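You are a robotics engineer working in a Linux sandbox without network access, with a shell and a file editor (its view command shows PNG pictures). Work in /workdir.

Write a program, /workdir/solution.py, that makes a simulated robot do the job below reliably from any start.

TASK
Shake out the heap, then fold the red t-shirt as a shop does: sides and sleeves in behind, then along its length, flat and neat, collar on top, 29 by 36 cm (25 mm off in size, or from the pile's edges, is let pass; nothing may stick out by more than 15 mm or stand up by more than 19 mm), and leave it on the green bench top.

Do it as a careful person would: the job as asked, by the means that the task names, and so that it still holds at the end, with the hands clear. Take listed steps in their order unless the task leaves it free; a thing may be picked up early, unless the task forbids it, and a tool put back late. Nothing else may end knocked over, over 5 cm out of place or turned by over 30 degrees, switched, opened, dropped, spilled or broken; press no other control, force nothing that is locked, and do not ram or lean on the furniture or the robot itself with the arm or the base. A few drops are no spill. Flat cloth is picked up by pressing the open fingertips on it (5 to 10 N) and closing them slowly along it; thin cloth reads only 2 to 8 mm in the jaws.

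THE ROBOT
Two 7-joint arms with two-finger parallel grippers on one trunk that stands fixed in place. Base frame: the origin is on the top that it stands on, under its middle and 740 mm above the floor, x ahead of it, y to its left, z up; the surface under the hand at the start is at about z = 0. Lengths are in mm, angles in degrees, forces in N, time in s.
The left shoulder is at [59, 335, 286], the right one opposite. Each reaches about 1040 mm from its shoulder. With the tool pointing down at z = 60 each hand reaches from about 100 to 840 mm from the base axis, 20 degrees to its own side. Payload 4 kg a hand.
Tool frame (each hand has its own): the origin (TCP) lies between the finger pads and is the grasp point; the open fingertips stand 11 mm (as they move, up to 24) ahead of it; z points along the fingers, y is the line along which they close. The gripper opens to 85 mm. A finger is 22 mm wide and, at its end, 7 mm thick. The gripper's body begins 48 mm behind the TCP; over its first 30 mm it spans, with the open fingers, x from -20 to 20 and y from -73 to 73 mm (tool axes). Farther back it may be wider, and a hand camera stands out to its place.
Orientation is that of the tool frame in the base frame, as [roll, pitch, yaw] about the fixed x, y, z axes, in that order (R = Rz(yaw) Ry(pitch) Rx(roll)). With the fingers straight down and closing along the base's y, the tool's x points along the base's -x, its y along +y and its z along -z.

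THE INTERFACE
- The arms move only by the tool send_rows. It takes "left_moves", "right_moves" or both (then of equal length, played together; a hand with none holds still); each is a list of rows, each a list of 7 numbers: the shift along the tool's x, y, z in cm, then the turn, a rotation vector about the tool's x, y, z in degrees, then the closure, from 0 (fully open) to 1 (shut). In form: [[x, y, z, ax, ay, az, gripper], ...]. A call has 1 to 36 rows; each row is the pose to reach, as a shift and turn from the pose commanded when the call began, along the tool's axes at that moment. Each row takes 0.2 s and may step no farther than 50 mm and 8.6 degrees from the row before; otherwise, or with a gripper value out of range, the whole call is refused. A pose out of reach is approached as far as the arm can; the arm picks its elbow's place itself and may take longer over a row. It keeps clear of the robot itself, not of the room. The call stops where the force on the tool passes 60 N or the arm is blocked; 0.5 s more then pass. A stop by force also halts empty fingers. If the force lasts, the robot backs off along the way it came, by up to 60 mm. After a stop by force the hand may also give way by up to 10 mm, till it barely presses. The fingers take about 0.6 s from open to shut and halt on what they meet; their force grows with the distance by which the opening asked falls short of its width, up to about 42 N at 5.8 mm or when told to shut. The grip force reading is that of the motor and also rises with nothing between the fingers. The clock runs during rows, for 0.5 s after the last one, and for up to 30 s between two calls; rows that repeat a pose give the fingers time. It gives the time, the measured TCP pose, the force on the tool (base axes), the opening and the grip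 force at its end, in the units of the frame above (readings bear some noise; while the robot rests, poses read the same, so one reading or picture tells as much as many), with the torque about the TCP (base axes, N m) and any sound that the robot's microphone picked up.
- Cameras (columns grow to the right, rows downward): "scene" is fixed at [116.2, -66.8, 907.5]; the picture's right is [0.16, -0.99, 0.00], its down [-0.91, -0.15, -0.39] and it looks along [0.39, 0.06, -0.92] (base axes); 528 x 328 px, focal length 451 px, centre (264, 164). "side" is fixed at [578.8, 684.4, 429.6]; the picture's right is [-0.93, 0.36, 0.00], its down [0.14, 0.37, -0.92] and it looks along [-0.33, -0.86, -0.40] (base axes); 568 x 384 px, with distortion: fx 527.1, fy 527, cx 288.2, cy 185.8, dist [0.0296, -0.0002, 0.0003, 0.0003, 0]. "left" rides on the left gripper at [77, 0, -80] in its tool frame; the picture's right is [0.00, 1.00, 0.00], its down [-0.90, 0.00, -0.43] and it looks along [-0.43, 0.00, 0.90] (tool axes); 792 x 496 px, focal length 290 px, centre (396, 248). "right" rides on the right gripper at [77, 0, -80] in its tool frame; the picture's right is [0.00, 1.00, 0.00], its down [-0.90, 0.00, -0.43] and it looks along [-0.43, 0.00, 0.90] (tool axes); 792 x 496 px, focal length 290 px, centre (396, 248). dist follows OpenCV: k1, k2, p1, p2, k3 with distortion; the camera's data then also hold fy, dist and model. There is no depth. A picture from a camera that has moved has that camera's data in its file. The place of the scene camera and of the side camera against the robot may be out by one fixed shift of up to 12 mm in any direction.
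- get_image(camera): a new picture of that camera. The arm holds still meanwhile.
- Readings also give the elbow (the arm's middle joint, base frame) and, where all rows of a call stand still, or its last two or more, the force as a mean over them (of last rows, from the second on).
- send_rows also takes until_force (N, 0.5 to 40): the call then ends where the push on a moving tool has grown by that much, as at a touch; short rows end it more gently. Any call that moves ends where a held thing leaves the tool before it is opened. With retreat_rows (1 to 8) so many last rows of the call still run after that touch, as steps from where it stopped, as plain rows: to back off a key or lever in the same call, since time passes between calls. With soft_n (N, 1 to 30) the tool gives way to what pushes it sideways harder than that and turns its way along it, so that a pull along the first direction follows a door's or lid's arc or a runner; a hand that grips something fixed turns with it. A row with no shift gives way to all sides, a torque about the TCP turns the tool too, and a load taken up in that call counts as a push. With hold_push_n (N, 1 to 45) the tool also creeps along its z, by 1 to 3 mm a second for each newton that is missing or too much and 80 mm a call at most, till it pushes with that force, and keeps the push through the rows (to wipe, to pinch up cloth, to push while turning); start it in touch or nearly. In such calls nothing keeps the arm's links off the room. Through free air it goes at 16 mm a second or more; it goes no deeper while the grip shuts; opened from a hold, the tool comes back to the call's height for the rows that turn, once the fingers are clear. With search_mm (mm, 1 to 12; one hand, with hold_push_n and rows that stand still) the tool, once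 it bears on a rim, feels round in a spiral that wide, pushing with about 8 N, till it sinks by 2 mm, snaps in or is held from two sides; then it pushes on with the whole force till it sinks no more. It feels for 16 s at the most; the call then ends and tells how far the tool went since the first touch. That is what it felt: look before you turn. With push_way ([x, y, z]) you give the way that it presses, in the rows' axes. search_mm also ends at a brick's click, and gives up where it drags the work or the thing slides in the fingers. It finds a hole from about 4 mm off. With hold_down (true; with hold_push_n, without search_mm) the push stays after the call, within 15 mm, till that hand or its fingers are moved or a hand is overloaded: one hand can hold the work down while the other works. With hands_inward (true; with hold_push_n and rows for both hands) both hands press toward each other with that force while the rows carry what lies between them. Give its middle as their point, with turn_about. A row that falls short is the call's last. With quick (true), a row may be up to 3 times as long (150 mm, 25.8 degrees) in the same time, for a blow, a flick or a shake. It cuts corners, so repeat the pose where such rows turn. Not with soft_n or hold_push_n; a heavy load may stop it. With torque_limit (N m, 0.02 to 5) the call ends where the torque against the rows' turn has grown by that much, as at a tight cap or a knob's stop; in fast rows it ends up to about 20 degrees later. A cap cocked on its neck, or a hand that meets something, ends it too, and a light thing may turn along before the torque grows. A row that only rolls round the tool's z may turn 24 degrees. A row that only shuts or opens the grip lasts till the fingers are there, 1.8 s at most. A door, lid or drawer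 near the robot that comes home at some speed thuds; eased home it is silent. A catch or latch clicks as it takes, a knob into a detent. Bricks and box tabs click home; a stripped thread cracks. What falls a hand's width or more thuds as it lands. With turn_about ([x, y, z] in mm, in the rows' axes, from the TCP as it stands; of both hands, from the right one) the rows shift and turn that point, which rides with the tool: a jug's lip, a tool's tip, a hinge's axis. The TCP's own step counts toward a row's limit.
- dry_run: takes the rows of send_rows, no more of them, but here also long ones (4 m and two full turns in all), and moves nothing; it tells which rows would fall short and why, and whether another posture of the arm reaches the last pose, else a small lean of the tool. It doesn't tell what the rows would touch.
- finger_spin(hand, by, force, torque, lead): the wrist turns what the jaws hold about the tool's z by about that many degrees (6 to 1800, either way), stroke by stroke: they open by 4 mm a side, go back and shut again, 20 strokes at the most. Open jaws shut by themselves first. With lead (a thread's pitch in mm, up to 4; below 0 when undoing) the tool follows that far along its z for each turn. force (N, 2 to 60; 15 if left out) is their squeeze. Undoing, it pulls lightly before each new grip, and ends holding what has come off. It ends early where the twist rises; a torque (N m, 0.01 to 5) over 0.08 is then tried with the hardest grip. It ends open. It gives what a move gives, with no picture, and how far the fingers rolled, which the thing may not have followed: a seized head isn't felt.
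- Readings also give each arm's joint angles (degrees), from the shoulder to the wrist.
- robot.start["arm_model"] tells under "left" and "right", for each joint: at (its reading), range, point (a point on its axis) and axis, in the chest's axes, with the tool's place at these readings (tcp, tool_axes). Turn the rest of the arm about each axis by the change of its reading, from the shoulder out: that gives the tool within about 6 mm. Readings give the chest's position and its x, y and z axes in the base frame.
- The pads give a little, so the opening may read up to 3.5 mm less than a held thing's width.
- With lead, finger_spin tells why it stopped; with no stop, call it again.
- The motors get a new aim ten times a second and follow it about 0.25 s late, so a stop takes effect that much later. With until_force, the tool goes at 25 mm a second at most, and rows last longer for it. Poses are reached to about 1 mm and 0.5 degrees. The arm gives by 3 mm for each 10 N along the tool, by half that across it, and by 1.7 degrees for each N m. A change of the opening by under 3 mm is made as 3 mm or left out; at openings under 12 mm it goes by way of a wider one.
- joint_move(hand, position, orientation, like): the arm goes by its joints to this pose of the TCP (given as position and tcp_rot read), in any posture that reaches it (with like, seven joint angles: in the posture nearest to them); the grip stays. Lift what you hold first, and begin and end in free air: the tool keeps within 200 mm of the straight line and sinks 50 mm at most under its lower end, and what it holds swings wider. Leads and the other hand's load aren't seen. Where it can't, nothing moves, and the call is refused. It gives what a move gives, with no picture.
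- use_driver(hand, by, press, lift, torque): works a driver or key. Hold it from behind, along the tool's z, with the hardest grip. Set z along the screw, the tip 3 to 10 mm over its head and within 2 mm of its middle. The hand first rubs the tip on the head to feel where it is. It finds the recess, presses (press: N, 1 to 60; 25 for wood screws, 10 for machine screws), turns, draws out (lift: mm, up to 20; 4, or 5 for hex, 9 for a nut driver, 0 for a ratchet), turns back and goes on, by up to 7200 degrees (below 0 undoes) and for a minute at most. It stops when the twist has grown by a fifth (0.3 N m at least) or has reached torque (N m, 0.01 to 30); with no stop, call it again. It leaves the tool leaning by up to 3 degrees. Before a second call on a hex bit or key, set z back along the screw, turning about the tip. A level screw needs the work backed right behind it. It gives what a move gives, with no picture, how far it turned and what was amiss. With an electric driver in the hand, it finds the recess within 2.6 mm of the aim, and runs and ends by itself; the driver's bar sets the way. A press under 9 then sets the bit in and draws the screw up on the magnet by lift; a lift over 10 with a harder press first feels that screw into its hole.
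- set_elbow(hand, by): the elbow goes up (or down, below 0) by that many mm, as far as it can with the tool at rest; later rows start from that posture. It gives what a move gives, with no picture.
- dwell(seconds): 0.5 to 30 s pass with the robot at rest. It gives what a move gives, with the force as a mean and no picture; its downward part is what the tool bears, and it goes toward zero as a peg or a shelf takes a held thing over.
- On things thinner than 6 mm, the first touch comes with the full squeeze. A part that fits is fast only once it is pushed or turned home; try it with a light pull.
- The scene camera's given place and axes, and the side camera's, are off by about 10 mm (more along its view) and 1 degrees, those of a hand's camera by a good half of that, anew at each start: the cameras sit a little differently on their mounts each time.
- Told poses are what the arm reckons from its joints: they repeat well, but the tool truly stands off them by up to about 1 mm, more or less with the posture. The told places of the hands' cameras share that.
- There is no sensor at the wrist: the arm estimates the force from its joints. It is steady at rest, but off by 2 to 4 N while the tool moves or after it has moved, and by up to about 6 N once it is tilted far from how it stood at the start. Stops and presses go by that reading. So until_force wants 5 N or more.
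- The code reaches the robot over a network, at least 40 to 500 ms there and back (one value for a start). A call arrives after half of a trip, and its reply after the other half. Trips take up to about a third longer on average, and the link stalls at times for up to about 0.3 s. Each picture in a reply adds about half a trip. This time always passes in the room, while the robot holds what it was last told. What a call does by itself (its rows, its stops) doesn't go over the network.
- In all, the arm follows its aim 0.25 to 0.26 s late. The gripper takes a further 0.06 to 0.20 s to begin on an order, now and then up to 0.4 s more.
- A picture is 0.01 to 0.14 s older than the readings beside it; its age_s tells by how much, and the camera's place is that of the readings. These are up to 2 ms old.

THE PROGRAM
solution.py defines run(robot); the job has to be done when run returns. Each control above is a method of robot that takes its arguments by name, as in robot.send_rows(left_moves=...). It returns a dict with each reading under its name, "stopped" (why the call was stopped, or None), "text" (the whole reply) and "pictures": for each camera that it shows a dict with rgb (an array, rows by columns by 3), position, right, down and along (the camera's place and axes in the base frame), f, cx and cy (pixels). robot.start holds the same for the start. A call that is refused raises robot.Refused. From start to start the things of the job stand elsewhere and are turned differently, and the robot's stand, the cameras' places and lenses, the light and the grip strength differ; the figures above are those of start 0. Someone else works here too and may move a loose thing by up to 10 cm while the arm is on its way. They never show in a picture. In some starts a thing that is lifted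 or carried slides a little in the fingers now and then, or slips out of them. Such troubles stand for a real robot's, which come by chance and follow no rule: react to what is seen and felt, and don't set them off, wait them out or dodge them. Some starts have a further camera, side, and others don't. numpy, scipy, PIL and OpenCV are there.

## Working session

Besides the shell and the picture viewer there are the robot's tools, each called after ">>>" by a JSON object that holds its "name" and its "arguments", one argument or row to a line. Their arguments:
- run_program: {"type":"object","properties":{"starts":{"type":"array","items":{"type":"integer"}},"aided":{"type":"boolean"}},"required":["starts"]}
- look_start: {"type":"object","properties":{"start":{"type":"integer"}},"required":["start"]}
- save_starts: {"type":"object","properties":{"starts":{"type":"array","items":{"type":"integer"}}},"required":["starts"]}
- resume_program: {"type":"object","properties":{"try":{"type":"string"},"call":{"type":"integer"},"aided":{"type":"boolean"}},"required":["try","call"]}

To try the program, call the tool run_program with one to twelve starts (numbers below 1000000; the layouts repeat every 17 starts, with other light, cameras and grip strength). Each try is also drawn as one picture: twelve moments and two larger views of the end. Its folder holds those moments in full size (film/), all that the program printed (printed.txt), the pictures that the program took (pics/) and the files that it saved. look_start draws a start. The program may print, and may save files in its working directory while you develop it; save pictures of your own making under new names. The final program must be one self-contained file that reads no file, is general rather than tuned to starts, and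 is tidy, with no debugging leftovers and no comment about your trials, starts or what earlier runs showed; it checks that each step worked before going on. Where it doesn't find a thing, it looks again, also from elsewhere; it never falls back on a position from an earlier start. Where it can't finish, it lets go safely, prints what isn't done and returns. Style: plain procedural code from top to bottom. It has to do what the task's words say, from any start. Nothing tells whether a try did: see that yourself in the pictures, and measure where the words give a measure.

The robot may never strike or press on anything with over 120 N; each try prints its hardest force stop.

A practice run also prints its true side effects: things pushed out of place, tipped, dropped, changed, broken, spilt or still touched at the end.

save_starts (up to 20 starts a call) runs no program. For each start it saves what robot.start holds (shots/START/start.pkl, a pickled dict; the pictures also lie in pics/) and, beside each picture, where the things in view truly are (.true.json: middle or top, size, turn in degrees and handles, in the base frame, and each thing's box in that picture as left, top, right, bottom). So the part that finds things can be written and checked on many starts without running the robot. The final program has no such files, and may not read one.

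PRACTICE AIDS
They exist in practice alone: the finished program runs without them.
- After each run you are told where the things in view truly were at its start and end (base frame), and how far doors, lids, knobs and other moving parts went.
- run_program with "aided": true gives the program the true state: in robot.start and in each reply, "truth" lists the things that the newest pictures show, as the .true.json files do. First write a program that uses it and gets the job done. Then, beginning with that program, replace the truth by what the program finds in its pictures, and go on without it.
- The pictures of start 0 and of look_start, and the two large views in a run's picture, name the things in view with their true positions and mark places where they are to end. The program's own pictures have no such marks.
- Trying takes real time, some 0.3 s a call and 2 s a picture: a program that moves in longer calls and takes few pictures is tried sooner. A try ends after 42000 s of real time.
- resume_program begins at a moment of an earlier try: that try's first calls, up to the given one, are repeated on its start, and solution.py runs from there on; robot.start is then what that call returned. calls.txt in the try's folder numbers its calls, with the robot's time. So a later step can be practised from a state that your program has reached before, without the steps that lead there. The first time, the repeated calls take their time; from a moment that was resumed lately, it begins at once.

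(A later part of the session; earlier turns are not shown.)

```bash
cd /workdir; cat src/c_shirt.py src/d_hands.py
```

```text
# ---------------------------------------------------------------- the shirt's shape
# Points of the shirt: sideways from its middle line, and down from the top of the collar.

LENGTH, WIDTH, PILE_LENGTH = 678.0, 290.0, 360.0
HALF_OUTLINE = np.array([(0, 17), (40, 12), (78, 0), (83, 20), (208, 62), (302, 124), (366, 186), (289, 290),
                         (242, 282), (247, LENGTH), (0, LENGTH)], float)
SHOULDER_GRIP, HEM_GRIP = np.array([WIDTH / 2 + 5, 65.0]), np.array([WIDTH / 2 + 10, LENGTH - 22])
HEM_CORNER, CUFF_CORNER, SLEEVE_ROOT = np.array([228, LENGTH - 20]), np.array([338, 188.0]), np.array([225, 112.0])
# How far the sleeve and the body reach from the fold of the other side, and how far inside its edges the
# folded strip is taken.
SLEEVE_DROP, BODY_DROP, INSET = 511.0, 392.0, 38.0


def spaced(polygon, step):
    """Evenly spaced points round a polygon, and the outward normals there."""
    closed = np.vstack([polygon, polygon[:1]])
    run = np.r_[0, np.cumsum(np.linalg.norm(np.diff(closed, axis=0), axis=1))]
    marks = np.arange(0, run[-1] - step / 2, step)
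    points = np.c_[np.interp(marks, run, closed[:, 0]), np.interp(marks, run, closed[:, 1])]
    along = np.roll(points, -1, 0) - np.roll(points, 1, 0)
    outward = np.c_[along[:, 1], -along[:, 0]] * np.sign(cv2.contourArea(points.astype(np.float32), True))
    return points, outward / np.maximum(np.linalg.norm(outward, axis=1, keepdims=True), 1e-9)


OUTLINE, NORMALS = spaced(np.vstack([HALF_OUTLINE, HALF_OUTLINE[-2:0:-1] * [-1, 1]]), 5.0)
# The collar and the sleeves tell more about how the shirt lies than its straight sides do.
TELLING = np.where(OUTLINE[:, 1] < 330, 1.3, 0.7)


def peaks_of(merit, count):
    """The best few local peaks of a merit that runs round in a ring."""
    round_it = np.max([np.roll(merit, k) for k in range(-7, 8)], axis=0)
    peaks = np.nonzero(merit == round_it)[0]
    return peaks[np.argsort(-merit[peaks])[:count]]


def placed(fit, points):
    """Points of the shirt in the base frame; a fit is the angle of its sideways axis and its collar's place."""
    return np.asarray(points) @ axes_of(fit[0]) + fit[1:]


def depth_in(frame, points):
    return (np.asarray(points) - frame["origin"]) @ frame["axes"][0]


def rough_fits(mask, frame):
    """The few places where the shirt's outline agrees best with the mask's, away from where it was let go."""
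    step, size = 8, 170
    b, a = np.meshgrid(*[step * (np.arange(size) - size // 2)] * 2, indexing="ij")
    middle = frame["origin"] + 150 * frame["axes"][0]
    gap = CELL * (cv2.distanceTransform(1 - mask, cv2.DIST_L2, 5) - cv2.distanceTransform(mask, cv2.DIST_L2, 5))
    gap = gap[cell_of(middle + np.dstack([b, a]) @ frame["axes"])]
    astray = np.clip((gap - 22) / 35, 0, 1) * np.where(b + 150 < frame["extent"] - 30, 0.8, 0.1)
    field = (np.exp(-(gap / 13) ** 2) - astray) * np.clip((b + 150 - 45) / 40, 0, 1)
    centre, found = np.array([0, LENGTH / 2]), []
    for angle in range(0, 360, 3):
        stamp = np.zeros((121, 121), np.float32)
        np.add.at(stamp, tuple(np.round((OUTLINE - centre) @ axes_of(angle) / step + 60).astype(int).T), TELLING)
        score = cv2.filter2D(field.astype(np.float32), -1, stamp, borderType=cv2.BORDER_CONSTANT)
        k = np.unravel_index(score.argmax(), score.shape)
        turn = frame["angle"] + angle
        found.append((score[k], np.r_[turn, middle + [b[k], a[k]] @ frame["axes"] - centre @ axes_of(turn)]))
    return [found[k][1] for k in peaks_of(np.array([f[0] for f in found]), 3)]


def matches(fit, edge, gate):
    """For each point of the shirt's outline, the nearest point of the seen edge, and whether that is a match."""
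    points, normals = placed(fit, OUTLINE), NORMALS @ axes_of(fit[0])
    _, nearest = cKDTree(np.c_[edge[0], 25 * edge[1]]).query(np.c_[points, 25 * normals])
    good = (np.linalg.norm(edge[0][nearest] - points, axis=1) < gate) & ((edge[1][nearest] * normals).sum(1) > 0.7)
    return edge[0][nearest], good


def fine_fit(fit, edge, focus=None):
    """Pull a fit onto the seen edge, all over or mainly round one point of the shirt."""
    weight = np.ones(len(OUTLINE))
    if focus is not None:
        weight = np.exp(-(np.linalg.norm(OUTLINE - focus, axis=1) / 130) ** 2) + 0.004
    for gate in (36, 30, 24, 20, 16, 16) if focus is None else (70, 55, 40, 30, 22, 16, 16):
        seen, good = matches(fit, edge, gate)
        points, normals = placed(fit, OUTLINE), NORMALS @ axes_of(fit[0])
        error, arm = ((seen - points) * normals).sum(1), points - fit[1:]
        slopes = np.c_[np.radians(arm[:, 0] * normals[:, 1] - arm[:, 1] * normals[:, 0]), normals]
        trust = (weight * good / (1 + (error / (gate / 3)) ** 2))[:, None] * slopes
        fit = fit + np.linalg.solve(trust.T @ slopes + np.diag([1, 0.02, 0.02]), trust.T @ error)
    return fit


def read_shirt(mask, frame):
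    """Make out the part of the shirt that lies flat beyond the edge at which it was let go."""
    points, normals = spaced(outline_of(mask), 6.0)
    normals = normals + np.roll(normals, 1, 0) + np.roll(normals, -1, 0)
    normals /= np.maximum(np.linalg.norm(normals, axis=1, keepdims=True), 1e-9)
    depth = depth_in(frame, points)
    loose = (depth > 130) | (depth > 30) & (normals @ frame["axes"][0] > -0.6)
    if loose.sum() < 50:
        return None
    edge = points[loose], normals[loose]
    found = []
    for fit in rough_fits(mask, frame):
        fit = fine_fit(fit, edge)
        good, out = matches(fit, edge, 18)[1], depth_in(frame, placed(fit, OUTLINE))
        due = (out > 60) & (good | (out < frame["extent"] - 30))
        merit = 5 * TELLING @ (due * (1.4 * good - 0.4))
        found.append((merit, dict(fit=fit, edge=edge, near=points[~loose], due=due, share=good[due].mean())))
    log("fit", [(round(m), round(f["share"], 2), I(f["fit"])) for m, f in found])  #DEV
    merit, shirt = max(found, key=lambda f: f[0])
    return shirt if merit > 750 else None


def locate(shirt, point):
    """A point of the shirt in the base frame by the outline round it, and how well that outline is matched."""
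    fit = fine_fit(shirt["fit"], shirt["edge"], point)
    round_it = (np.linalg.norm(OUTLINE - point, axis=1) < 125) & shirt["due"]
    return placed(fit, point), (matches(fit, shirt["edge"], 10)[1] & round_it).sum() / max(round_it.sum(), 25)


def front_is_up(shirt, pictures):
    """Whether the dark band of the low front neckline shows; None if no picture shows that part."""
    fit = fine_fit(shirt["fit"], shirt["edge"], np.array([0, 20.0]))
    grid = placed(fit, np.stack(np.meshgrid(np.arange(-100, 101), np.arange(0, 141)), -1)).astype(np.float32)
    across = np.linspace(-62, 62, 60)
    band = np.c_[100 + across, 91 - across ** 2 / 79]
    normals = np.c_[across, np.full(len(across), 39.5)] / np.hypot(across, 39.5)[:, None]
    contrasts = []
    for picture in pictures:
        if sample(picture, picture["free"].astype(np.float32), grid, 3.0)[30:120, 30:170].mean() > 0.95:
            red = np.log(np.asarray(picture["rgb"], np.float32)[..., 0] + 8)
            patch = cv2.GaussianBlur(sample(picture, red, grid, 3.0), (0, 0), 2.5)
            for shift in itertools.product(range(-15, 16, 3), repeat=2):
                inner, middle, outer = [patch[tuple(np.round(band + shift + step * normals).astype(int).T[::-1])]
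                                        for step in (-19, 0, 21)]
                contrasts.append(np.median((np.minimum(inner, outer) - middle).reshape(3, -1), axis=1).min())
    log("neck", round(float(max(contrasts)), 3) if contrasts else None)  #DEV
    return max(contrasts) > 0.02 if contrasts else None


def corners_of(mask):
    """Spots just inside the mask's outline, the way inward from each, and how sharply it stands out there."""
    points = spaced(outline_of(mask), 6.0)[0]
    blurred = [cv2.GaussianBlur(mask.astype(np.float32), (0, 0), s / CELL) for s in (16, 36)]
    sharpness = 1 - (blurred[0] + blurred[1])[cell_of(points)]
    inward = np.stack([slope[cell_of(points)] for slope in np.gradient(blurred[0])], 1)
    inward /= np.maximum(np.linalg.norm(inward, axis=1, keepdims=True), 1e-9)
    return points + 22 * inward, np.degrees(np.arctan2(inward[:, 1], inward[:, 0])), sharpness


# ---------------------------------------------------------------- where to lay it

def spread(origins, angle, points):
    """Points (ahead, across) laid out from each of several origins."""
    return origins[:, None] + np.asarray(points, float) @ axes_of(angle)


def room_at(origins, angle, points):
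    return W["room"][cell_of(spread(origins, angle, points))]


def reach_to(origins, angle, points, side):
    return np.linalg.norm(spread(origins, angle, points) - W["shoulder"][HANDS[(1 - side) // 2]], axis=-1)


def wall_gaps(origins, angle, points):
    back, left = np.moveaxis(spread(origins, angle, points) @ W["bench"]["axes"].T, -1, 0)
    return np.minimum(W["bench"]["wall"] - back, left - W["bench"]["right"] - 40)


def excess(values):
    return np.maximum(values, 0).max(1)


def last_fold_cost(origins, angle, collar):
    """How hard the last fold would be, with the middle of the strip's near edge at each origin: the hand on the
    collar's side carries the far shoulder, and the other one the near shoulder, past the post and the arms' feet."""
    far, axes = WIDTH - INSET, axes_of(angle)
    near_way = [(INSET, collar * a) for a in range(-350, 311, 33)]
    cost = excess(130 - np.linalg.norm(spread(origins, angle, near_way), axis=-1))
    for side in (1, -1):
        cost += excess(175 - reach_to(origins, angle, near_way, side))
    cost += excess(reach_to(origins, angle, [(far, -collar * 350)], collar) - 1015)
    cost += excess(225 - reach_to(origins, angle, [(far, collar * 311)], collar))
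    (_, aside), (ahead, across) = [((W["shoulder"][HANDS[(1 - side) // 2]] - origins) @ axes.T * [1, collar]).T
                                   for side in (-collar, collar)]
    cost += np.maximum(311 - aside - 665, 0) + np.maximum(across - 311 - 370, 0)
    cost += np.maximum(np.minimum(ahead + 160, 455 - across), 0)
    cost += excess(75 - wall_gaps(origins, angle, [(far, collar * 320), (far, -collar * 350)]))
    pile = spread(origins, angle, [(b, -collar * a) for b in (-12, WIDTH + 12) for a in (-10, 370)])
    return cost + 3 * excess(pile @ W["bench"]["axes"][1] - W["bench"]["left"])


def plan_frame(collar):
    """The best line along which to lay the shirt down: by a folded side, with the collar to the left (1) or right
    (-1), or by two far corners (0). A sleeve for which the bench is too shallow is to be tucked under."""
    origins = np.array(list(itertools.product(range(40, 420, 6), range(-400, 480, 12))), float)
    origins = origins[W["room"][cell_of(origins)] > 0]
    half, depths, found = 296 if collar else 375, np.arange(250, 591, 5), []

    def run_of(free):
        return depths[np.maximum(np.cumprod(free, axis=1).sum(1) - 1, 0)]

    for angle in W["bench"]["angle"] + np.arange(-60, 61, 3):
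        if abs(angle) > 50:
            continue
        limits, cost = {}, np.full(len(origins), 0.6 * abs(angle) ** 0.7)
        for side in (1, -1):
            line, end = [(b, side * half) for b in depths], [(15, side * half)]
            limits[side] = run_of((wall_gaps(origins, angle, line) > 28) & (reach_to(origins, angle, line, side) < 880))
            near = reach_to(origins, angle, end, side)
            cost += 2 * excess(150 - near) + 0.3 * excess(200 - near) + excess(near - 700)
            arm = np.linspace(spread(origins, angle, end)[:, 0], W["shoulder"][HANDS[(1 - side) // 2]], 12, axis=1)
            cost += 2 * excess(np.linspace(130, 100, 12) - np.linalg.norm(arm, axis=-1))
            cost += 2 * excess(170 - reach_to(origins, angle, end, -side))
            cost += excess(30 - room_at(origins, angle, end))
        limits = {side: np.minimum(limits[side], limits[-side] + (40 if side == -collar else 160)) for side in (1, -1)}
        edge = room_at(origins, angle, [(0, a) for a in np.linspace(-half - 20, half + 20, 25)])
        cost += 3 * excess(3 - edge) + 0.2 * excess(25 - edge)
        cost += 1000 * (room_at(origins, angle, list(itertools.product(range(40, 241, 50), range(-275, 276, 50)))) < 0).any(1)
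        depth = (limits[1] + limits[-1]) / 2 + 0.3 * collar * (limits[1] - limits[-1])
        for across in (collar * 240, collar * 100) if collar else (-170, 0, 170):
            depth = np.minimum(depth, run_of(room_at(origins, angle, [(b, across) for b in depths]) > 10))
        if collar:
            extent = np.where(depth >= SLEEVE_DROP + 10, SLEEVE_DROP, np.minimum(depth - 5, 465))
            cost += 0.15 * (590 - depth) + 25 * (extent < SLEEVE_DROP) + 1.5 * np.maximum(425 - depth, 0)
            cost += 2 * np.maximum(BODY_DROP + 15 - limits[-collar], 0)
            body = [(BODY_DROP, collar * a) for a in range(-318, 260, 48)] + [(230, collar * 360), (145, collar * 350)]
            body += [(b, -collar * 318) for b in range(0, 392, 49)]
            cost += 3 * excess(8 - room_at(origins, angle, body)) + 0.2 * excess(60 - room_at(origins, angle, body))
            cost += excess(85 - wall_gaps(origins, angle, [(BODY_DROP - 20, -collar * 298)]))
            cost += 0.5 * np.maximum(extent + 50 - wall_gaps(origins, angle, [(0, collar * 200)])[:, 0], 0)
            for side in (1, -1):
                cost += excess(reach_to(origins, angle, [(400, side * 300)], side) - 700)
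            cost += np.min([last_fold_cost(origins + shift * direction(angle), angle, collar) + 0.1 * shift + 30 * (shift > 0)
                            for shift in (0, 40, 80, 120)], axis=0)
        else:
            extent = depth + 30
            cost += 0.05 * (590 - depth) + 0.7 * np.maximum(500 - depth, 0) + 0.03 * np.abs(origins[:, 1])
            sides = room_at(origins, angle, [(b, side * (400 - b / 2)) for b in (0, 150, 300) for side in (1, -1)])
            cost += excess(20 - sides) + 0.3 * excess(90 - sides)
        k = cost.argmin()
        found.append(dict(cost=cost[k], origin=origins[k], angle=angle, axes=axes_of(angle), extent=extent[k],
                          limits={hand: limits[SIDE[hand]][k] for hand in HANDS}, tuck=collar and extent[k] < SLEEVE_DROP))
    best = min(found, key=lambda frame: frame["cost"])
    best["hang"] = 2 * best["extent"] - SLEEVE_DROP - 4 if best["tuck"] else max(best["limits"].values()) - 130
    log("frame", collar, {k: I(best[k]) for k in ("cost", "origin", "angle", "extent")}, I(list(best["limits"].values())))  #DEV
    return best


def spot_in(frame, ahead, across, height):
    return at(frame["origin"] + np.array([ahead, across]) @ frame["axes"], height)


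def plan_lane(holder):
    """A free line across the bench, along which this hand can draw the shirt out for the other one to take its end."""
    origins = np.array(list(itertools.product(range(200, 620, 20), range(-400, 480, 20))), float)
    side, found = SIDE[holder], []
    line = np.array([(0, side * a) for a in range(-315, 421, 105)])
    for angle in W["bench"]["angle"] * np.array([0, 0.25, 0.5, 0.75, 1]):
        room = room_at(origins, angle, line)
        cost = np.maximum(190 - room, 0).mean(1) + excess(50 - room) + 0.05 * np.abs(origins[:, 1])
        cost += 2 * excess(110 - wall_gaps(origins, angle, line))
        cost += 0.5 * excess(np.abs(reach_to(origins, angle, line[1:], side) - 500) - 150)
        cost += 0.5 * excess(np.abs(reach_to(origins, angle, line[:4], -side) - 480) - 150)
        found.append((cost.min(), dict(origin=origins[cost.argmin()], angle=angle, axes=axes_of(angle))))
    log("lane", [(round(c), I(f["origin"])) for c, f in found])  #DEV
    return min(found, key=lambda f: f[0])[1]


# ---------------------------------------------------------------- handling cloth

HOVER, JAWS, HANG_HEIGHT = 110.0, 42.0, 590.0


def holds(hand):
    return W["state"][hand][4] == 0 and W["reply"][hand + "_gripper_width"] > 1


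def carry(*ways, quick=False):
    """Move with cloth in hand, and make sure that it is still there."""
    holders = [hand for hand in HANDS if holds(hand)]
    move(*ways, quick=quick)
    if not all(holds(hand) for hand in holders):
        raise Trouble("the cloth slipped out")


def travel(*goals):
    """Take the hands to the best of several goals: together, turning last, or one after the other."""
    plans = []
    for goal in goals:
        plans += [[goal], [{hand: pose(goal[hand][:3], lean=(0, 0)) for hand in HANDS}, goal]]
        plans += [[{hand: goal[hand]}, goal] for hand in HANDS]
    move(*plans[choose(plans)[0]])


def both(frame, ahead, height, span, yaws=None, **rest):
    """Goals for the two hands, this far apart along a frame's line, but neither farther out than it may go."""
    out = {hand: min(ahead, frame["limits"][hand] if "limits" in frame else ahead) for hand in HANDS}
    half = np.sqrt(max(span ** 2 - (out["left"] - out["right"]) ** 2, 0)) / 2
    return {hand: pose(spot_in(frame, out[hand], SIDE[hand] * half, height), yaws and yaws[hand], **rest)
            for hand in HANDS}


def perch(frame, hand, ahead, across, height, view):
    """A pose near this one, off the walls and with the arm at ease, looking to its own side (1) or the other (-1)."""
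    shifts = np.array(list(itertools.product(range(-200, 201, 10), repeat=2)), float)
    origin, angle, points = frame["origin"][None], frame["angle"], shifts + [ahead, across]
    spots = spread(origin, angle, points)[0]
    cost = np.abs(shifts) @ [0.5, 1.5] + np.maximum(np.abs(reach_to(origin, angle, points, SIDE[hand])[0] - 530) - 70, 0)
    cost += 5 * np.maximum(np.maximum(120 - wall_gaps(origin, angle, points)[0], spots @ W["bench"]["axes"][1] - W["bench"]["left"] - 60), 0)
    return pose(at(spots[cost.argmin()], height), angle - SIDE[hand] * view * 90, 85, (0, 0))


def park(hand):
    return perch(W["lanes"][OTHER[hand]], hand, 0, SIDE[hand] * 450, 360, -1)


def look(frame, aside=0):
    """Pictures from both hands, high over the bench."""
    W["middle"] = spot_in(frame, 260, 0, 0)[:2]  #DEV
    travel(*[{hand: perch(frame, hand, 240, aside + SIDE[hand] * 210, 450, view) for hand, view in zip(HANDS, views)}
             for views in itertools.product((1, -1), repeat=2)])
    raise_elbows()
    return [shoot(hand) for hand in HANDS]


def pitched(hand, spot, yaw, pitch):
    """The lean with which both fingertips meet the bench together."""
    tilt, axis = tilt_for(hand, at(spot, 0)[None])[0], direction(yaw + 90)
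    return axis * (tilt @ axis + pitch) - tilt


def reach_for(choices, costs, then=lambda choice, yaws: [], height=HOVER, turns=(45, -45), limit=25):
    """Bring open hands over one of several sets of grips (by hand: a spot, and the line of the pleat to be pinched).

    The wrists are turned so that the ways given by then(choice, yaws) can follow; if need be, the hands lean or the
    pleat lies askew by one of the turns. Gives the choice and the yaws.
    """
    best = None
    for skews, pitches, leaders in (((), (0,), (None,)), ((), (0, 14, -14), (None,) + HANDS),
                                    (turns, (0,), (None,) + HANDS)):
        plans, notes, extra = [], [], []
        for k, grips in enumerate(choices):
            for twists in itertools.product(itertools.product((0, *skews), (0, 180)), repeat=len(grips)):
                yaws = {hand: azimuth(hand, spot) + wrap(line + sum(twist) - azimuth(hand, spot))
                        for (hand, (spot, line)), twist in zip(grips.items(), twists)}
                rest = [{hand: pose(at(grips[hand][0], 0)) for hand in grips}] + then(k, yaws)
                for leans, leader in itertools.product(itertools.product(pitches, repeat=len(grips)), leaders):
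                    if leader is None or len(grips) == 2:
                        over = {hand: pose(at(spot, height), yaws[hand], JAWS, pitched(hand, spot, yaws[hand], pitch))
                                for (hand, (spot, _)), pitch in zip(grips.items(), leans)}
                        ways = [{leader: over[leader]}, over] if leader else [over]
                        plans.append(ways + rest)
                        notes.append((k, yaws, ways))
                        extra.append(costs[k] + np.abs(leans).sum() / 3 + np.abs(twists)[:, 0].sum() / 3)
        index, risk = choose(plans, extra)
        if best is None or risk < best[0] - 3:
            best = risk, *notes[index]
        if best[0] <= 6:
            break
    if best[0] > limit:
        raise OutOfReach("the arms can't do it from here")
    move(*best[3])
    return best[1:3]


def check_unmoved(spots, mask):
    """From just above, see that the cloth still lies as it did; gives the pictures."""
    inner, outer = cv2.erode(mask, disc(12)) > 0, cv2.dilate(mask, disc(70)) == 0
    pictures = [shoot(hand) for hand in spots]
    for picture, spot in zip(pictures, spots.values()):
        cloth, bare = [e[0] > 0.5 for e in evidence([picture])]
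        near = np.linalg.norm(GRID - np.float32(spot), axis=-1) < 130
        gone, come = (bare & inner & near).sum(), (cloth & outer & near & W["top"]).sum()
        log("unmoved", picture["name"], gone, come, (inner & near).sum())  #DEV
        if gone > 0.25 * (inner & near).sum() or come * CELL ** 2 > 3000:
            raise Trouble("the shirt has moved")
    return pictures


def pinch(spots, height=0.0, toward=(0, 0)):
    """Press the open fingertips on the cloth, close them slowly along it and lift a little.

    With toward, the finger on that side stays in place and the other one does all the gathering.
    """
    sweep = {hand: direction(W["state"][hand][3] + 90) for hand in spots}
    sweep = {hand: line * np.sign(line @ toward) for hand, line in sweep.items()}
    for attempt in range(3):
        opening, z = JAWS + 12 * attempt, height - 1.5 * attempt
        ends = {hand: spot + sweep[hand] * (JAWS - 9) / 2 for hand, spot in spots.items()}

        def way(width, lift, rows=1):
            return dict({hand: pose(at(end - sweep[hand] * max(width - 9, 0) / 2, z + lift), opening=width)
                         for hand, end in ends.items()}, rows=rows)

        closing = [way(width, 0) for width in (*np.linspace(opening, 9, 5)[1:], 0)]
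        move(way(opening, 20, 1 + attempt), way(opening, 0, 2), *closing, way(0, 1.5), way(0, 16, 2))
        spots = {hand: spot for hand, spot in spots.items() if not holds(hand)}
        if not spots:
            return
    raise Trouble("the fingers caught no cloth")


def shake(*hands):
    tops = {hand: place_of(hand) for hand in hands}
    carry(*[dict({hand: pose(top - [0, 0, dip]) for hand, top in tops.items()}, speed=600)
            for dip in (110, 0, 110, 0, 0, 0)], quick=True)


def stretch(frame, ahead, span):
    """Draw the hands apart till the cloth between them is taut; gives the span at which it just isn't."""
    def pull():
        return np.subtract(W["reply"]["right_force"], W["reply"]["left_force"])[:2] @ frame["axes"][1]

    slack = pull()
    while pull() - slack < 6 and span < 860:
        span += 30
        carry(both(frame, ahead, HANG_HEIGHT, span))
        log("stretch", round(span), round(pull() - slack, 1))  #DEV
    return span - 35


def laying(frame, span):
    """The ways by which hanging cloth is laid down toward the robot and let go."""
    near, far = sorted(frame["limits"].values())
    if frame["tuck"]:
        far = min(far, frame["extent"] + 25)
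    first = (frame["hang"], SLEEVE_DROP + 4) if frame["tuck"] else (far, HANG_HEIGHT - 30)
    drag = 60 if near > 550 else 30
    return [both(frame, *first, span), both(frame, far, far - drag, span),
            both(frame, min(near, far), min(near, far) - drag, span),
            both(frame, 100, 40, span), dict(both(frame, 20, 7, span), speed=130),
            dict(both(frame, 10, 8, span, opening=38), rows=4), both(frame, 10, HOVER, span)]


def let_go():
    """Lower whatever is held onto the bench, open the hands and lift them clear."""
    for hand in HANDS:
        sync(hand)
    holders = [hand for hand in HANDS if holds(hand)]
    if any(place_of(hand)[2] > 150 for hand in holders):
        lane = W["lanes"][holders[0]]
        goal = {hand: park(hand) for hand in HANDS}
        for hand in holders:
            spot = spot_in(lane, 0, SIDE[hand] * 140, 80)
            goal[hand] = pose(spot, azimuth(hand, spot), 0, (0, 0))
        with contextlib.suppress(Trouble):
            travel({hand: pose(at(goal[hand], max(goal[hand][2], 420)), lean=(0, 0)) for hand in HANDS})
            travel(goal)
    ways = [dict({hand: pose(place_of(hand) + [0, 0, 4], opening=50) for hand in HANDS}, rows=4),
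            {hand: pose(at(place_of(hand), max(place_of(hand)[2] + 20, 200)), lean=(0, 0)) for hand in HANDS}]
    with contextlib.suppress(Trouble):
        play(trace(ways, parts=96))
```

```bash
cd /workdir; cat src/e_steps.py src/z_dev.py; cat build.sh
```

```text
# ---------------------------------------------------------------- shaking out

def corner_again(spot, pictures):
    """With a picture from just above it, find the corner at a spot once more."""
    mask = shirt_mask(pictures, footprint=True)
    if mask is not None:
        spots, _, sharpness = corners_of(mask)
        apart = np.linalg.norm(spots - spot, axis=1)
        k = (apart - 250 * sharpness).argmin()
        show("corner", pictures[-1:], [outline_of(mask)], [spot, spots[k]])  #DEV
        if apart[k] < 130:
            return spots[k]
    raise Trouble("the shirt is not where it was seen")


def take_heap(pictures, wanted):
    """Pinch a corner that stands out of the heap, if any is wanted for a hand then that one; gives the hand."""
    mask = shirt_mask(pictures, footprint=True)
    if mask is None:
        raise Trouble("the shirt is not in view")
    spots, inward, sharpness = corners_of(mask)
    merit = sharpness - np.maximum(70 - W["room"][cell_of(spots)], 0) / 100
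    options = list(itertools.product(peaks_of(merit, 4), HANDS))
    if wanted:
        options = [((np.linalg.norm(spots - spot, axis=1) - 150 * merit).argmin(), hand) for hand, spot in wanted.items()]
    costs = [0.1 * abs(np.linalg.norm(spots[k] - W["shoulder"][hand]) - 450) - 100 * merit[k] for k, hand in options]
    hand = options[np.argmin(costs)][1]
    choices = [{hand: (spots[k], inward[k])} for k, taker in options if taker == hand]
    costs = [cost for cost, (_, taker) in zip(costs, options) if taker == hand]
    travel({hand: pose(at(place_of(hand), 330), lean=(0, 0)), OTHER[hand]: park(OTHER[hand])})
    k, _ = reach_for(choices, costs, height=190, turns=(90,))
    spot = choices[k][hand][0]
    pinch({hand: corner_again(spot, pictures + check_unmoved({hand: spot}, mask))}, 1.0 if wanted else 3.0)
    return hand


def take_tail(holder, height):
    """Shake the shirt from one hand, draw it out along the lane, and pinch its far end with the other hand."""
    lane, hand, side = W["lanes"][holder], OTHER[holder], SIDE[holder]
    W["middle"] = lane["origin"]  #DEV
    top, end = spot_in(lane, 0, -side * 200, 850), spot_in(lane, 0, side * 420, height)
    carry({holder: pose(at(place_of(holder), max(place_of(holder)[2], 300))), hand: park(hand)},
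          {holder: pose(top, azimuth(holder, top), lean=(0, 0))})
    shake(holder)
    halfway = at((top + end) / 2, height + 90)
    carry({holder: pose(halfway, azimuth(holder, halfway))},
          {holder: pose(end, azimuth(holder, end)), hand: perch(lane, hand, 0, -side * 170, 380, -1)})
    pictures = [shoot(hand)]
    mask = shirt_mask(pictures)
    if mask is None:
        raise Trouble("the shirt's end is not in view")
    spots, inward, sharpness = corners_of(mask)
    k = ((end[:2] - spots) @ lane["axes"][1] * side + 250 * sharpness).argmax()
    show("tail", pictures, [outline_of(mask)], [spots[k]])  #DEV
    line = heading(end[:2] - spots[k])
    reach_for([{hand: (spots[k], line + np.clip(wrap(inward[k] - line), -50, 50))}], [0], turns=(90,))
    pinch({hand: corner_again(spots[k], pictures + [shoot(hand)])}, 1.0)
    return np.linalg.norm(place_of(hand) - place_of(holder))


def shake_out(pictures, wanted=None):
    """Work from end to end of the shirt till it hangs by two far corners, and lay it down; gives where."""
    holder = take_heap(pictures, wanted)
    for turn in range(4):
        span = take_tail(holder, 400 if turn else 180)
        thin = W["reply"][holder + "_gripper_width"] < 5.5
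        log("chord", round(span), thin)  #DEV
        if span > (620, 540, 500, 0)[turn] and (thin or turn > 0):
            frame = W["frames"][0]
            ahead = frame["hang"]
            plans = [[both(frame, ahead, HANG_HEIGHT, span - 50, dict(zip(HANDS, yaws)), lean=(0, 0)),
                      both(frame, ahead, HANG_HEIGHT, span - 10)]
                     for yaws in itertools.product(frame["angle"] + np.array([90, -90]), repeat=2)]
            carry(*plans[choose([ways + laying(frame, 700) for ways in plans])[0]])
            span = stretch(frame, ahead, span - 10)
            if span > 560 or turn == 3:
                carry(both(frame, ahead, HANG_HEIGHT, span - 25))
                shake(*HANDS)
                move(*laying(frame, span))
                return frame
        hand = OTHER[holder]
        move(both(W["lanes"][holder], 0, 250, min(span - 60, 400), lean=(0, 0)))
        move({holder: pose(place_of(holder) + [0, 0, 4], opening=70), "rows": 3})
        holder = hand
    raise Trouble("no two far corners were found")


# ---------------------------------------------------------------- folding

def open_side(shirt, mask):
    """The side by which the shirt is best lifted: the grips at its top and hem, where the collar will then lie, and
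    whether the grips are on the line of the fold."""
    spots, _, sharpness = corners_of(mask)
    inner = cv2.erode(mask, disc(8))

    def corner_near(point):
        return spots[np.argmin(np.linalg.norm(spots - placed(shirt["fit"], point), axis=1) - 150 * sharpness)]

    options = []
    for side in (1, -1):
        (top, top_seen), (hem, hem_seen) = [locate(shirt, p * [side, 1]) for p in (SHOULDER_GRIP, HEM_GRIP)]
        top_seen, hem_seen = top_seen * inner[cell_of(top)], hem_seen * inner[cell_of(hem)]
        cuff = corner_near(CUFF_CORNER * [side, 1])
        top = top if top_seen > 0.5 else cuff
        hem = hem if hem_seen > 0.5 else corner_near(HEM_CORNER * [side, 1])
        turn = wrap(W["frames"][-side]["angle"] + 90 - heading((hem - top) * side))
        log("side", side, round(top_seen, 2), round(hem_seen, 2), "turn", round(turn))  #DEV
        if np.linalg.norm(top - hem) > 300 and abs(turn) < 125:
            options.append(dict(top=top, hem=hem, cuff=cuff, collar=-side, merit=top_seen + hem_seen - abs(turn) / 150,
                                exact=min(top_seen, hem_seen) > 0.5 and shirt["share"] > 0.75))
    if not options:
        raise OutOfReach("no side of the shirt lies open")
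    return max(options, key=lambda option: option["merit"])


def hang_by_side(side, mask):
    """Lift the shirt by one side, shake it and lay it down on its other face, with that side folded in; gives where."""
    frame, grips = W["frames"][side["collar"]], dict(zip(HANDS[::side["collar"]], (side["top"], side["hem"])))
    span, line = np.linalg.norm(grips["left"] - grips["right"]), heading(grips["left"] - grips["right"])
    ahead, turn = frame["hang"], wrap(frame["angle"] + 90 - line)

    def lifting(yaws):
        return [both(frame, ahead, HANG_HEIGHT, span - 40, {hand: yaws[hand] + turn for hand in HANDS}, lean=(0, 0)),
                both(frame, ahead, HANG_HEIGHT, span - 10)]

    show("hang", W["pictures"], [outline_of(mask), placed(W["shirt"]["fit"], OUTLINE)], grips.values())  #DEV
    _, yaws = reach_for([{hand: (spot, line) for hand, spot in grips.items()}], [0],
                        lambda k, yaws: lifting(yaws) + laying(frame, span), turns=(45, -45, 90))
    check_unmoved(grips, mask)
    pinch(grips)
    carry(*lifting(yaws))
    shake(*HANDS)
    span = span + 8 if side["exact"] else stretch(frame, ahead, span - 10)
    move(*laying(frame, span))
    return frame


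def folded_edge(shirt, frame, leeway):
    """If one side lies folded in as it should: which side is still open, and the two ends of the folded edge."""
    fit = shirt["fit"]
    side = np.sign(direction(fit[0]) @ frame["axes"][0])
    across, down = ((shirt["near"] - fit[1:]) @ axes_of(fit[0]).T).T
    middle = (down > 90) & (down < LENGTH - 40)
    if middle.sum() < 70:
        return None
    edge = np.polyfit(down[middle], across[middle], 1)
    ends = np.array([(np.polyval(edge, d), d) for d in (SHOULDER_GRIP[1], HEM_GRIP[1])])
    off, bow = ends[:, 0] * side + WIDTH / 2, np.abs(across - np.polyval(edge, down))[middle].max()
    log("edge", I(off), "bow", round(bow), "share", round(shirt["share"], 2))  #DEV
    if shirt["share"] < 0.8 or max(np.abs(off).max(), np.ptp(off), 1.5 * bow) > 22 + leeway:
        return None
    return side, placed(fit, ends), off.mean()


def rolling(hands, starts, ends, way, top, rests, yaws):
    """The ways by which pinched cloth is rolled over from its starts to its ends, let go and stroked flat."""
    peaks = np.minimum(top, 0.38 * (ends - starts) @ way)
    slopes = peaks[:, None] * way / 0.78
    yaws = {hand: yaw + (heading(way) - yaw) % 180 - 90 for hand, yaw in yaws.items()}

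    def stage(spots, heights, opening=0, **pace):
        return dict({hand: pose(at(spot, height), yaws[hand], opening, (0, 0))
                     for hand, spot, height in zip(hands, spots, heights)}, **pace)

    return [stage(starts + slopes, peaks, speed=200), stage(ends - slopes, peaks, speed=220),
            stage(ends, rests, speed=130), stage(ends + 10 * way, rests, JAWS, rows=4),
            stage(ends + 60 * way, rests + 4, JAWS, rows=3), stage(ends + 65 * way, [HOVER] * 2, JAWS)]


def take_to_fold(spots, layers, mask, ends, way, top, rests, limit=25):
    """Pinch cloth at two spots so that it can be rolled over; gives the ways for that as a function of its ends."""
    starts, orders = spots + way * JAWS / 2, [HANDS, HANDS[::-1]]
    if abs((spots[0] - spots[1])[1]) > 400:
        orders = [orders[int(spots[0][1] < spots[1][1])]]
    choices = [{hand: (spot, heading(way) + 90) for hand, spot in zip(order, spots)} for order in orders]
    show("fold", W["pictures"], [outline_of(mask)], list(spots) + list(ends))  #DEV
    k, yaws = reach_for(choices, [0] * len(choices), limit=limit,
                        then=lambda k, yaws: rolling(orders[k], starts, ends, way, top, rests, yaws))
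    grips = dict(zip(orders[k], spots))
    check_unmoved(grips, mask)
    pinch(grips, (layers - 2) * 1.2, way)
    return lambda ends: rolling(orders[k], starts, ends, way, top, rests, yaws)


def fold_side(shirt, edge, mask):
    """Fold the open side and its sleeve in, parallel to the folded one."""
    side, ends, off = edge
    way = direction(heading(ends[1] - ends[0]) + 90 * side)
    sleeve = np.linspace(*[locate(shirt, point * [side, 1])[0] for point in (SLEEVE_ROOT, CUFF_CORNER)], 40)
    spots = np.array([sleeve[np.nonzero(mask[cell_of(sleeve - 16 * way)])[0].max(initial=0)],
                      locate(shirt, HEM_CORNER * [side, 1])[0]])
    starts, hinge = spots + way * JAWS / 2, ends[0] @ way - WIDTH + 4 + off / 2
    ends = starts + 2 * (hinge - starts @ way)[:, None] * way
    ways = take_to_fold(spots, 2, mask, ends, way, 140, np.array([14.0, 9.0]))(ends)
    if DEV_SPLIT: return split(ways, (3, 4))  #DEV
    carry(*ways[:3])
    move(*ways[3:])


def measure(mask, toward):
    """The box round the folded shirt: its axes (the first one nearest to toward), the outline in them, its bounds."""
    points = spaced(outline_of(mask), 4.0)[0]
    angles = heading(toward) + np.arange(-20, 20, 0.25)
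    angle = min(angles, key=lambda a: np.prod(np.diff(np.percentile(points @ axes_of(a).T, [6, 94], axis=0), axis=0)))
    points = points @ axes_of(angle).T
    return axes_of(angle), points, np.percentile(points, [6, 94], axis=0)


def is_neat(mask, down, length, leeway):
    """Whether the folded shirt has about this length and the right width, with nothing sticking out at its sides."""
    _, points, (low, high) = measure(mask, down)
    size, out = (np.ptp(points[:, 0]), high[1] - low[1]), max(low[1] - points[:, 1].min(), points[:, 1].max() - high[1])
    log("strip" if length > 500 else "pile", I(size), I(low - points.min(0)), I(points.max(0) - high), "widths", [round(np.ptp(np.r_[0, np.diff(points[np.abs(points[:, 0] - high[0] + a) < 12, 1]).cumsum()])) for a in range(int(high[0] - low[0]) - 70, 0, -70)])  #DEV
    return abs(size[0] - length) < 24 + leeway and abs(size[1] - WIDTH) < 22 + leeway and out < 14 + leeway


def hem_of(pictures, axes, low, high):
    """Where the strip's hem is: how far along at its two ends, and how far across at its middle."""
    bare = cv2.morphologyEx((evidence(pictures)[1].max(0) > 0.5).astype(np.uint8), cv2.MORPH_OPEN, disc(4)) > 0

    def scan(starts, axis, sign):
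        line = np.array(starts)[:, None] + np.arange(170)[:, None] * sign * np.eye(2)[axis]
        seen = bare[cell_of(line @ axes)]
        found = line[np.arange(len(line)), seen.argmax(1), axis][seen.any(1) & ~seen[:, 0]]
        return np.median(found) if len(found) > 2 else np.nan

    steps = np.arange(0, 61, 10)
    ends = [scan([(high[0] - 70, edge + sign * (35 + s)) for s in steps], 0, 1) for edge, sign in ((low[1], 1), (high[1], -1))]
    sides = [scan([(high[0] - 25 - s, edge + sign * 60) for s in steps], 1, -sign) for edge, sign in ((low[1], 1), (high[1], -1))]
    return np.array(ends + sides)


def fold_length(pictures, mask, down, limit):
    """Roll the collar end over till the shoulders lie on the hem."""
    axes, points, (low, high) = measure(mask, down)
    shoulders = points[np.abs(points[:, 0] - (points[:, 0].min() + 95)) < 25, 1]
    lanes = np.array([shoulders.min() + INSET, shoulders.max() - INSET])
    tops = [points[np.abs(points[:, 1] - lane) < 8, 0].min() for lane in lanes]
    hem = hem_of(pictures, axes, low, high)
    hem = np.where(np.isnan(hem), [high[0], high[0], low[1], high[1]], hem)

    def ends(hem):
        return np.c_[hem[:2] - 25, lanes - lanes.mean() + hem[2:].mean()] @ axes

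    spots = np.c_[np.add(tops, JAWS / 2), lanes] @ axes
    ways = take_to_fold(spots, 4, mask, ends(hem), axes[0], 85, np.array([21.0, 21.0]), limit)
    carry(*ways(ends(hem))[:2])
    slid = hem_of([shoot(hand) for hand in HANDS], axes, low, high) - hem
    log("hem slid", slid.round(), "lanes", I(lanes), "hem", I(hem))  #DEV
    for pair in (slice(0, 2), slice(2, 4)):
        known = np.abs(slid[pair]) < 60
        hem[pair] += np.where(known, slid[pair], slid[pair][known].sum())
    if DEV_SPLIT: snap("side"); return split(ways(ends(hem))[2:], (1, 2))  #DEV
    move(*ways(ends(hem))[2:])


def shift_strip(mask, down):
    """Draw the strip by its far edge to where the arms can fold it; gives that place."""
    axes, _, (low, high) = measure(mask, down)
    collar, width = -int(np.sign(axes[0, 1])), high[1] - low[1]
    angle = heading(collar * axes[1])
    origin = [high[0] - 318, (low + high)[1] / 2] @ axes - width / 2 * direction(angle)
    shifts = np.array([(b, a) for b in range(20, 201, 10) for a in range(-150, 151, 10) if abs(a) <= b], float)
    origins, found = origin + shifts @ axes_of(angle), []
    for turn in range(-20, 21, 2):
        cost = last_fold_cost(origins, angle + turn, collar) + 0.08 * np.linalg.norm(shifts, axis=1) + 0.3 * abs(turn)
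        cost += 3 * excess(10 - room_at(origins, angle + turn, list(itertools.product((0, WIDTH), range(-330, 331, 60)))))
        cost += 100 * (shifts[:, 0] < 5 * abs(turn))
        found.append((cost.min(), dict(origin=origins[cost.argmin()], angle=angle + turn, axes=axes_of(angle + turn))))
    frame = min(found, key=lambda f: f[0])[1]
    log("shift", I(origin), round(angle), "to", I(frame["origin"]), round(frame["angle"]), round(min(f[0] for f in found)))  #DEV
    span, held = 560, width - JAWS
    grips = {hand: origin + np.array([width - JAWS / 2, SIDE[hand] * span / 2]) @ axes_of(angle) for hand in HANDS}

    def drawing(yaws):
        yaws = {hand: yaws[hand] + frame["angle"] - angle for hand in HANDS}
        return [dict(both(frame, held, 12, span, yaws, lean=(0, 0)), speed=100),
                dict(both(frame, held + 10, 10, span, opening=JAWS), rows=4),
                dict(both(frame, held + 35, 14, span), rows=3), both(frame, held + 30, HOVER, span)]

    _, yaws = reach_for([{hand: (spot, angle + 90) for hand, spot in grips.items()}], [0], lambda k, yaws: drawing(yaws))
    check_unmoved(grips, mask)
    pinch(grips, 1.0, -direction(angle))
    move(*drawing(yaws))
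    return frame


# ---------------------------------------------------------------- the job

def find_shirt(pictures, frame):
    """The shirt's mask and the pictures that show it, from farther to either side if need be."""
    for aside in (300, -300, None):
        mask = shirt_mask(pictures)
        if mask is not None:
            return mask, pictures
        if aside:
            pictures = look(frame, aside)
    raise Trouble("the shirt is not in view")


def back_is_up(shirt, pictures, frame):
    front = front_is_up(shirt, pictures)
    if front is None:
        front = front_is_up(shirt, look(frame, (shirt["fit"][1:] - frame["origin"]) @ frame["axes"][1] / 2))
    return front is not None and not front


def fold_shirt(pictures):
    """Look, and take the step that the shirt's state calls for, till it is folded; gives what is still amiss."""
    frame, down, folds, shifts, stuck, amiss = W["frames"][0], None, None, 0, 0, "the shirt is not shaken out"
    if hasattr(type(W["robot"]), "preset") and (preset := W["robot"].preset(W)): frame, folds, pictures = preset  #DEV
    for step in range(60):
        # The first rounds are begun anew if they turn out untidy; the last one is carried through.
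        late = W["reply"]["clock"] > 600
        leeway = 25 if late else 0
        try:
            if W["reply"]["clock"] > DEV_CLOCK and not folds: break  #DEV
            W["middle"] = spot_in(frame, 260, 0, 0)[:2]  #DEV
            mask, pictures = find_shirt(pictures or look(frame), frame)
            W["pictures"] = pictures; snap("side", "scene") if folds is not None else None; log("=====", folds, W["reply"]["clock"]); show(f"folds {folds}", pictures, [outline_of(mask)]) if folds != 0 else None  #DEV
            if folds == 2 and is_neat(shirt_mask(pictures, footprint=True), down, PILE_LENGTH, 0):
                return None
            if folds == 2 and DEV_ONCE: return "dev"  #DEV
            if W["reply"]["clock"] > 1000 or late and folds == 2 and np.ptp(outline_of(mask) @ down) < 450:
                break
            if folds and shifts < 3 and is_neat(mask, down, LENGTH, 8 + leeway + 30 * DEV_ONCE):
                try:
                    folds, amiss = 2, "the folded shirt is not as neat as asked"
                    fold_length(pictures, mask, down, 25 if shifts else 12)
                except OutOfReach:
                    folds, shifts, amiss = 1, shifts + 1, "the shirt is not folded along its length"
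                    frame = shift_strip(mask, down)
                    down = frame["axes"][1] * np.sign(frame["axes"][1] @ down)
            else:
                shirt = read_shirt(mask, frame) if folds is not None and "extent" in frame and stuck < 2 else None
                W["shirt"] = shirt  #DEV
                if shirt: front_is_up(shirt, pictures)  #DEV
                folds, shifts, amiss = 0, 0, "the shirt is not folded"
                edge = shirt and stuck < 1 and folded_edge(shirt, frame, leeway / 2)
                if edge and back_is_up(shirt, pictures, frame):
                    folds, down = 1, direction(shirt["fit"][0] + 90)
                    fold_side(shirt, edge, mask)
                elif shirt:
                    side = open_side(shirt, mask)
                    collar, hands = side["collar"], HANDS[::side["collar"]]
                    if W["frames"][collar]["cost"] > W["frames"][-collar]["cost"] + (100 if late else 25):
                        frame = shake_out(pictures, {hands[1]: side["cuff"], hands[0]: side["hem"]})
                    else:
                        frame = hang_by_side(side, mask)
                else:
                    show("no fit", pictures, [outline_of(mask)])  #DEV
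                    frame = shake_out(pictures)
            stuck = 0
        except (Trouble, W["robot"].Refused) as trouble:
            log("TROUBLE", trouble)  #DEV
            stuck += 1 if isinstance(trouble, OutOfReach) else 0.5
            let_go()
            if stuck > 5:
                return f"{amiss} ({trouble})"
        pictures = None
    return amiss


def run(robot):
    W.clear()
    W.update(robot=robot, reply=robot.start, cast={}, fix={})
    load_arms(robot.start)
    try:
        pictures = survey()
        W["lanes"] = {hand: plan_lane(hand) for hand in HANDS}
        W["frames"] = {collar: plan_frame(collar) for collar in (1, -1, 0)}
        amiss = fold_shirt(pictures)
    except (Trouble, robot.Refused) as trouble:
        amiss = f"the shirt is not folded ({trouble})"
    print(f"Not done: {amiss}." if amiss else "The shirt is shaken out and folded.")


import sys, time  #DEV
def log(*a):  #DEV
    with open("log.txt", "a") as f: print(*a, file=f)  #DEV
def truth(r=None):  #DEV
    t = [t for t in (r or W["reply"]).get("truth", []) if "shirt" in t["name"]]  #DEV
    return t[0] if t else None  #DEV
I = lambda a: np.round(a).astype(int).tolist()  #DEV
def report(call, options, missed):  #DEV
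    r = W["reply"]; f = sys._getframe(2)  #DEV
    while f.f_code.co_name in ("move", "play"): f = f.f_back  #DEV
    log(f"#{f.f_code.co_name}:{f.f_lineno} rows {len(list(call.values())[0])} clock {r['clock']} dt {r['clock'] - W.get('c0', 0):.1f} real {time.time() - W.get('t0', time.time()):.0f} miss {missed:.0f} {options or ''} {r['stopped'] or ''}")  #DEV
    W["c0"], W["t0"] = r["clock"], time.time()  #DEV
    for k in call:  #DEV
        h = k[:-6]; log("   ", h[0], I(W["state"][h]), "F", r[h + "_force"], "w", r[h + "_gripper_width"], "q", I(r[h + "_joint angles"]))  #DEV
    t = truth()  #DEV
    if t: log("    T", I(t["own_corners"]), I(t["neck"]), t["lies_open"], t["top_z"])  #DEV
def topview(pictures):  #DEV
    ims = np.array([sample(p, np.ascontiguousarray(p["rgb"]), GRID, 2.0) for p in pictures]); c, b = evidence(pictures)  #DEV
    near = np.array([1e6 / (((GRID - np.float32(p["position"][:2])) ** 2).sum(-1) + p["position"][2] ** 2) for p in pictures]) * ((c + b > .5) + .01 * (ims.max(-1) > 0))  #DEV
    return np.ascontiguousarray(np.take_along_axis(ims, near.argmax(0)[None, ..., None], 0)[0])  #DEV
def show(name, pictures, lines=(), dots=()):  #DEV
    im = topview(pictures); px = lambda p: np.round((np.asarray(p)[..., ::-1] - CORNER[::-1]) / CELL).astype(np.int32)  #DEV
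    for l, col in zip(lines, [(255, 255, 0), (0, 255, 255), (255, 255, 255), (255, 0, 255)] * 3): cv2.polylines(im, [px(l)], True, col)  #DEV
    for d in dots: cv2.circle(im, tuple(px(d[:2]).tolist()), 4, (255, 255, 255), 1)  #DEV
    cx, cy = cell_of(W.get("middle", [380, 0])); im = np.ascontiguousarray(im[max(cx - 210, 0):cx + 210, max(cy - 290, 0):cy + 290][::-1, ::-1, ::-1])  #DEV
    W["shown"] = W.get("shown", 0) + 1; cv2.putText(im, f"{W['reply']['clock']:.0f} {name}", (2, 28), 0, .5, (255, 255, 255)); cv2.imwrite(f"s{W['shown']:02d}.jpg", im)  #DEV
def why(rows):  #DEV
    out, body = [], {}  #DEV
    for h in HANDS:  #DEV
        p, t = tool_poses(h, rows[h]); q, b, s = [a[0] for a in follow(h, p[None], t.as_matrix()[None])]; lo, hi = W["arm"][h]["limits"]; m = np.minimum(q - lo, hi - q); g = room_gaps(b); body[h] = b  #DEV
        if s.max() > 4: k = s.argmax(); out.append(f"{h} short {s[k]:.0f} row {k} at {I(rows[h][k])} q {I(q[k])}")  #DEV
        if m.min() < 4: k = m.min(1).argmin(); out.append(f"{h} joint {m[k].argmin() + 1} {m.min():.0f} row {k} at {I(rows[h][k])}")  #DEV
        if g.min() < 14: k = g.argmin(); out.append(f"{h} room {g[k]:.0f} row {k} at {I(rows[h][k])}")  #DEV
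    a = np.linalg.norm(body["left"][:, :, None] - body["right"][:, None], axis=-1) - ARM_RADII[:, None] - ARM_RADII  #DEV
    if a.min() < 16: k = np.unravel_index(a.argmin(), a.shape); out.append(f"arms {a.min():.0f} row/balls {I(k)} at {I(rows['left'][k[0]])} {I(rows['right'][k[0]])}")  #DEV
    return "; ".join(out)  #DEV
DEV_SPLIT, DEV_ONCE, DEV_CLOCK = True, True, 330  #DEV
def snap(*cams):  #DEV
    if hasattr(type(W["robot"]), "savefilm"): return  #DEV
    for c in cams:  #DEV
        if c in W["robot"].start["pictures"]:  #DEV
            t = truth(W["robot"].get_image(camera=c))  #DEV
            if t and c == "scene": log("    TS", t)  #DEV
def split(ways, cuts):  #DEV
    for a, b in zip((0,) + cuts, cuts + (len(ways),)):  #DEV
        move(*ways[a:b])  #DEV
        if b < len(ways): snap("side", "left", "right")  #DEV
#!/bin/bash
# dev build -> $1 (default dev_solution.py); "final" strips the DEV lines into solution.py
cd /workdir
if [ "$1" = final ]; then cat src/[a-y]_*.py | grep -v '#DEV$' > solution.py; else cat src/[a-z]_*.py > ${1:-dev_solution.py}; fi
```

```bash
cd /workdir; cat dev/m2.sh; ls dev; ./build.sh
```

```text
#!/bin/bash
# m2.sh "layout seed" ... : run mocks two at a time, print short logs
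cd /workdir; ./build.sh
printf '%s\n' "$@" | xargs -P2 -I{} sh -c 'set -- {}; OMP_NUM_THREADS=1 OPENBLAS_NUM_THREADS=1 python3 dev/mock.py dev_solution.py $1 $2 > loc/o_$1_$2.txt 2>&1'
for a in "$@"; do set -- $a; echo "######## $a"; grep -E '^(frame|shift|joint_move|=====|TROUBLE|chord|fit|edge|side|strip|pile|neck|risk [0-9][0-9]|choose.*risk [1-9][0-9])' loc/$1_$2/log.txt | grep -v ^neck | cut -c1-${W:-150} | head -${N:-32}; grep -v holds loc/o_$1_$2.txt; done
an1.py
base0.py
cloth.py
devlog.py
e2.py
e3.py
ed.py
fl.py
heaps
jit.py
kin.py
kmock.py
m0.py
m2.sh
mock.py
mont.py
motion.py
pl.py
rect.py
src_wave2
t1.py
t10.py
t11.py
t12.py
t13.py
t2.py
t3.py
t4.py
t5.py
t6.py
t7.py
t8.py
t9.py
wave1.py
wave2.py
wave2_solution.py
x1.py
x2.py
x3.py
x4.py
x5.py
x6.py
x7.py
```

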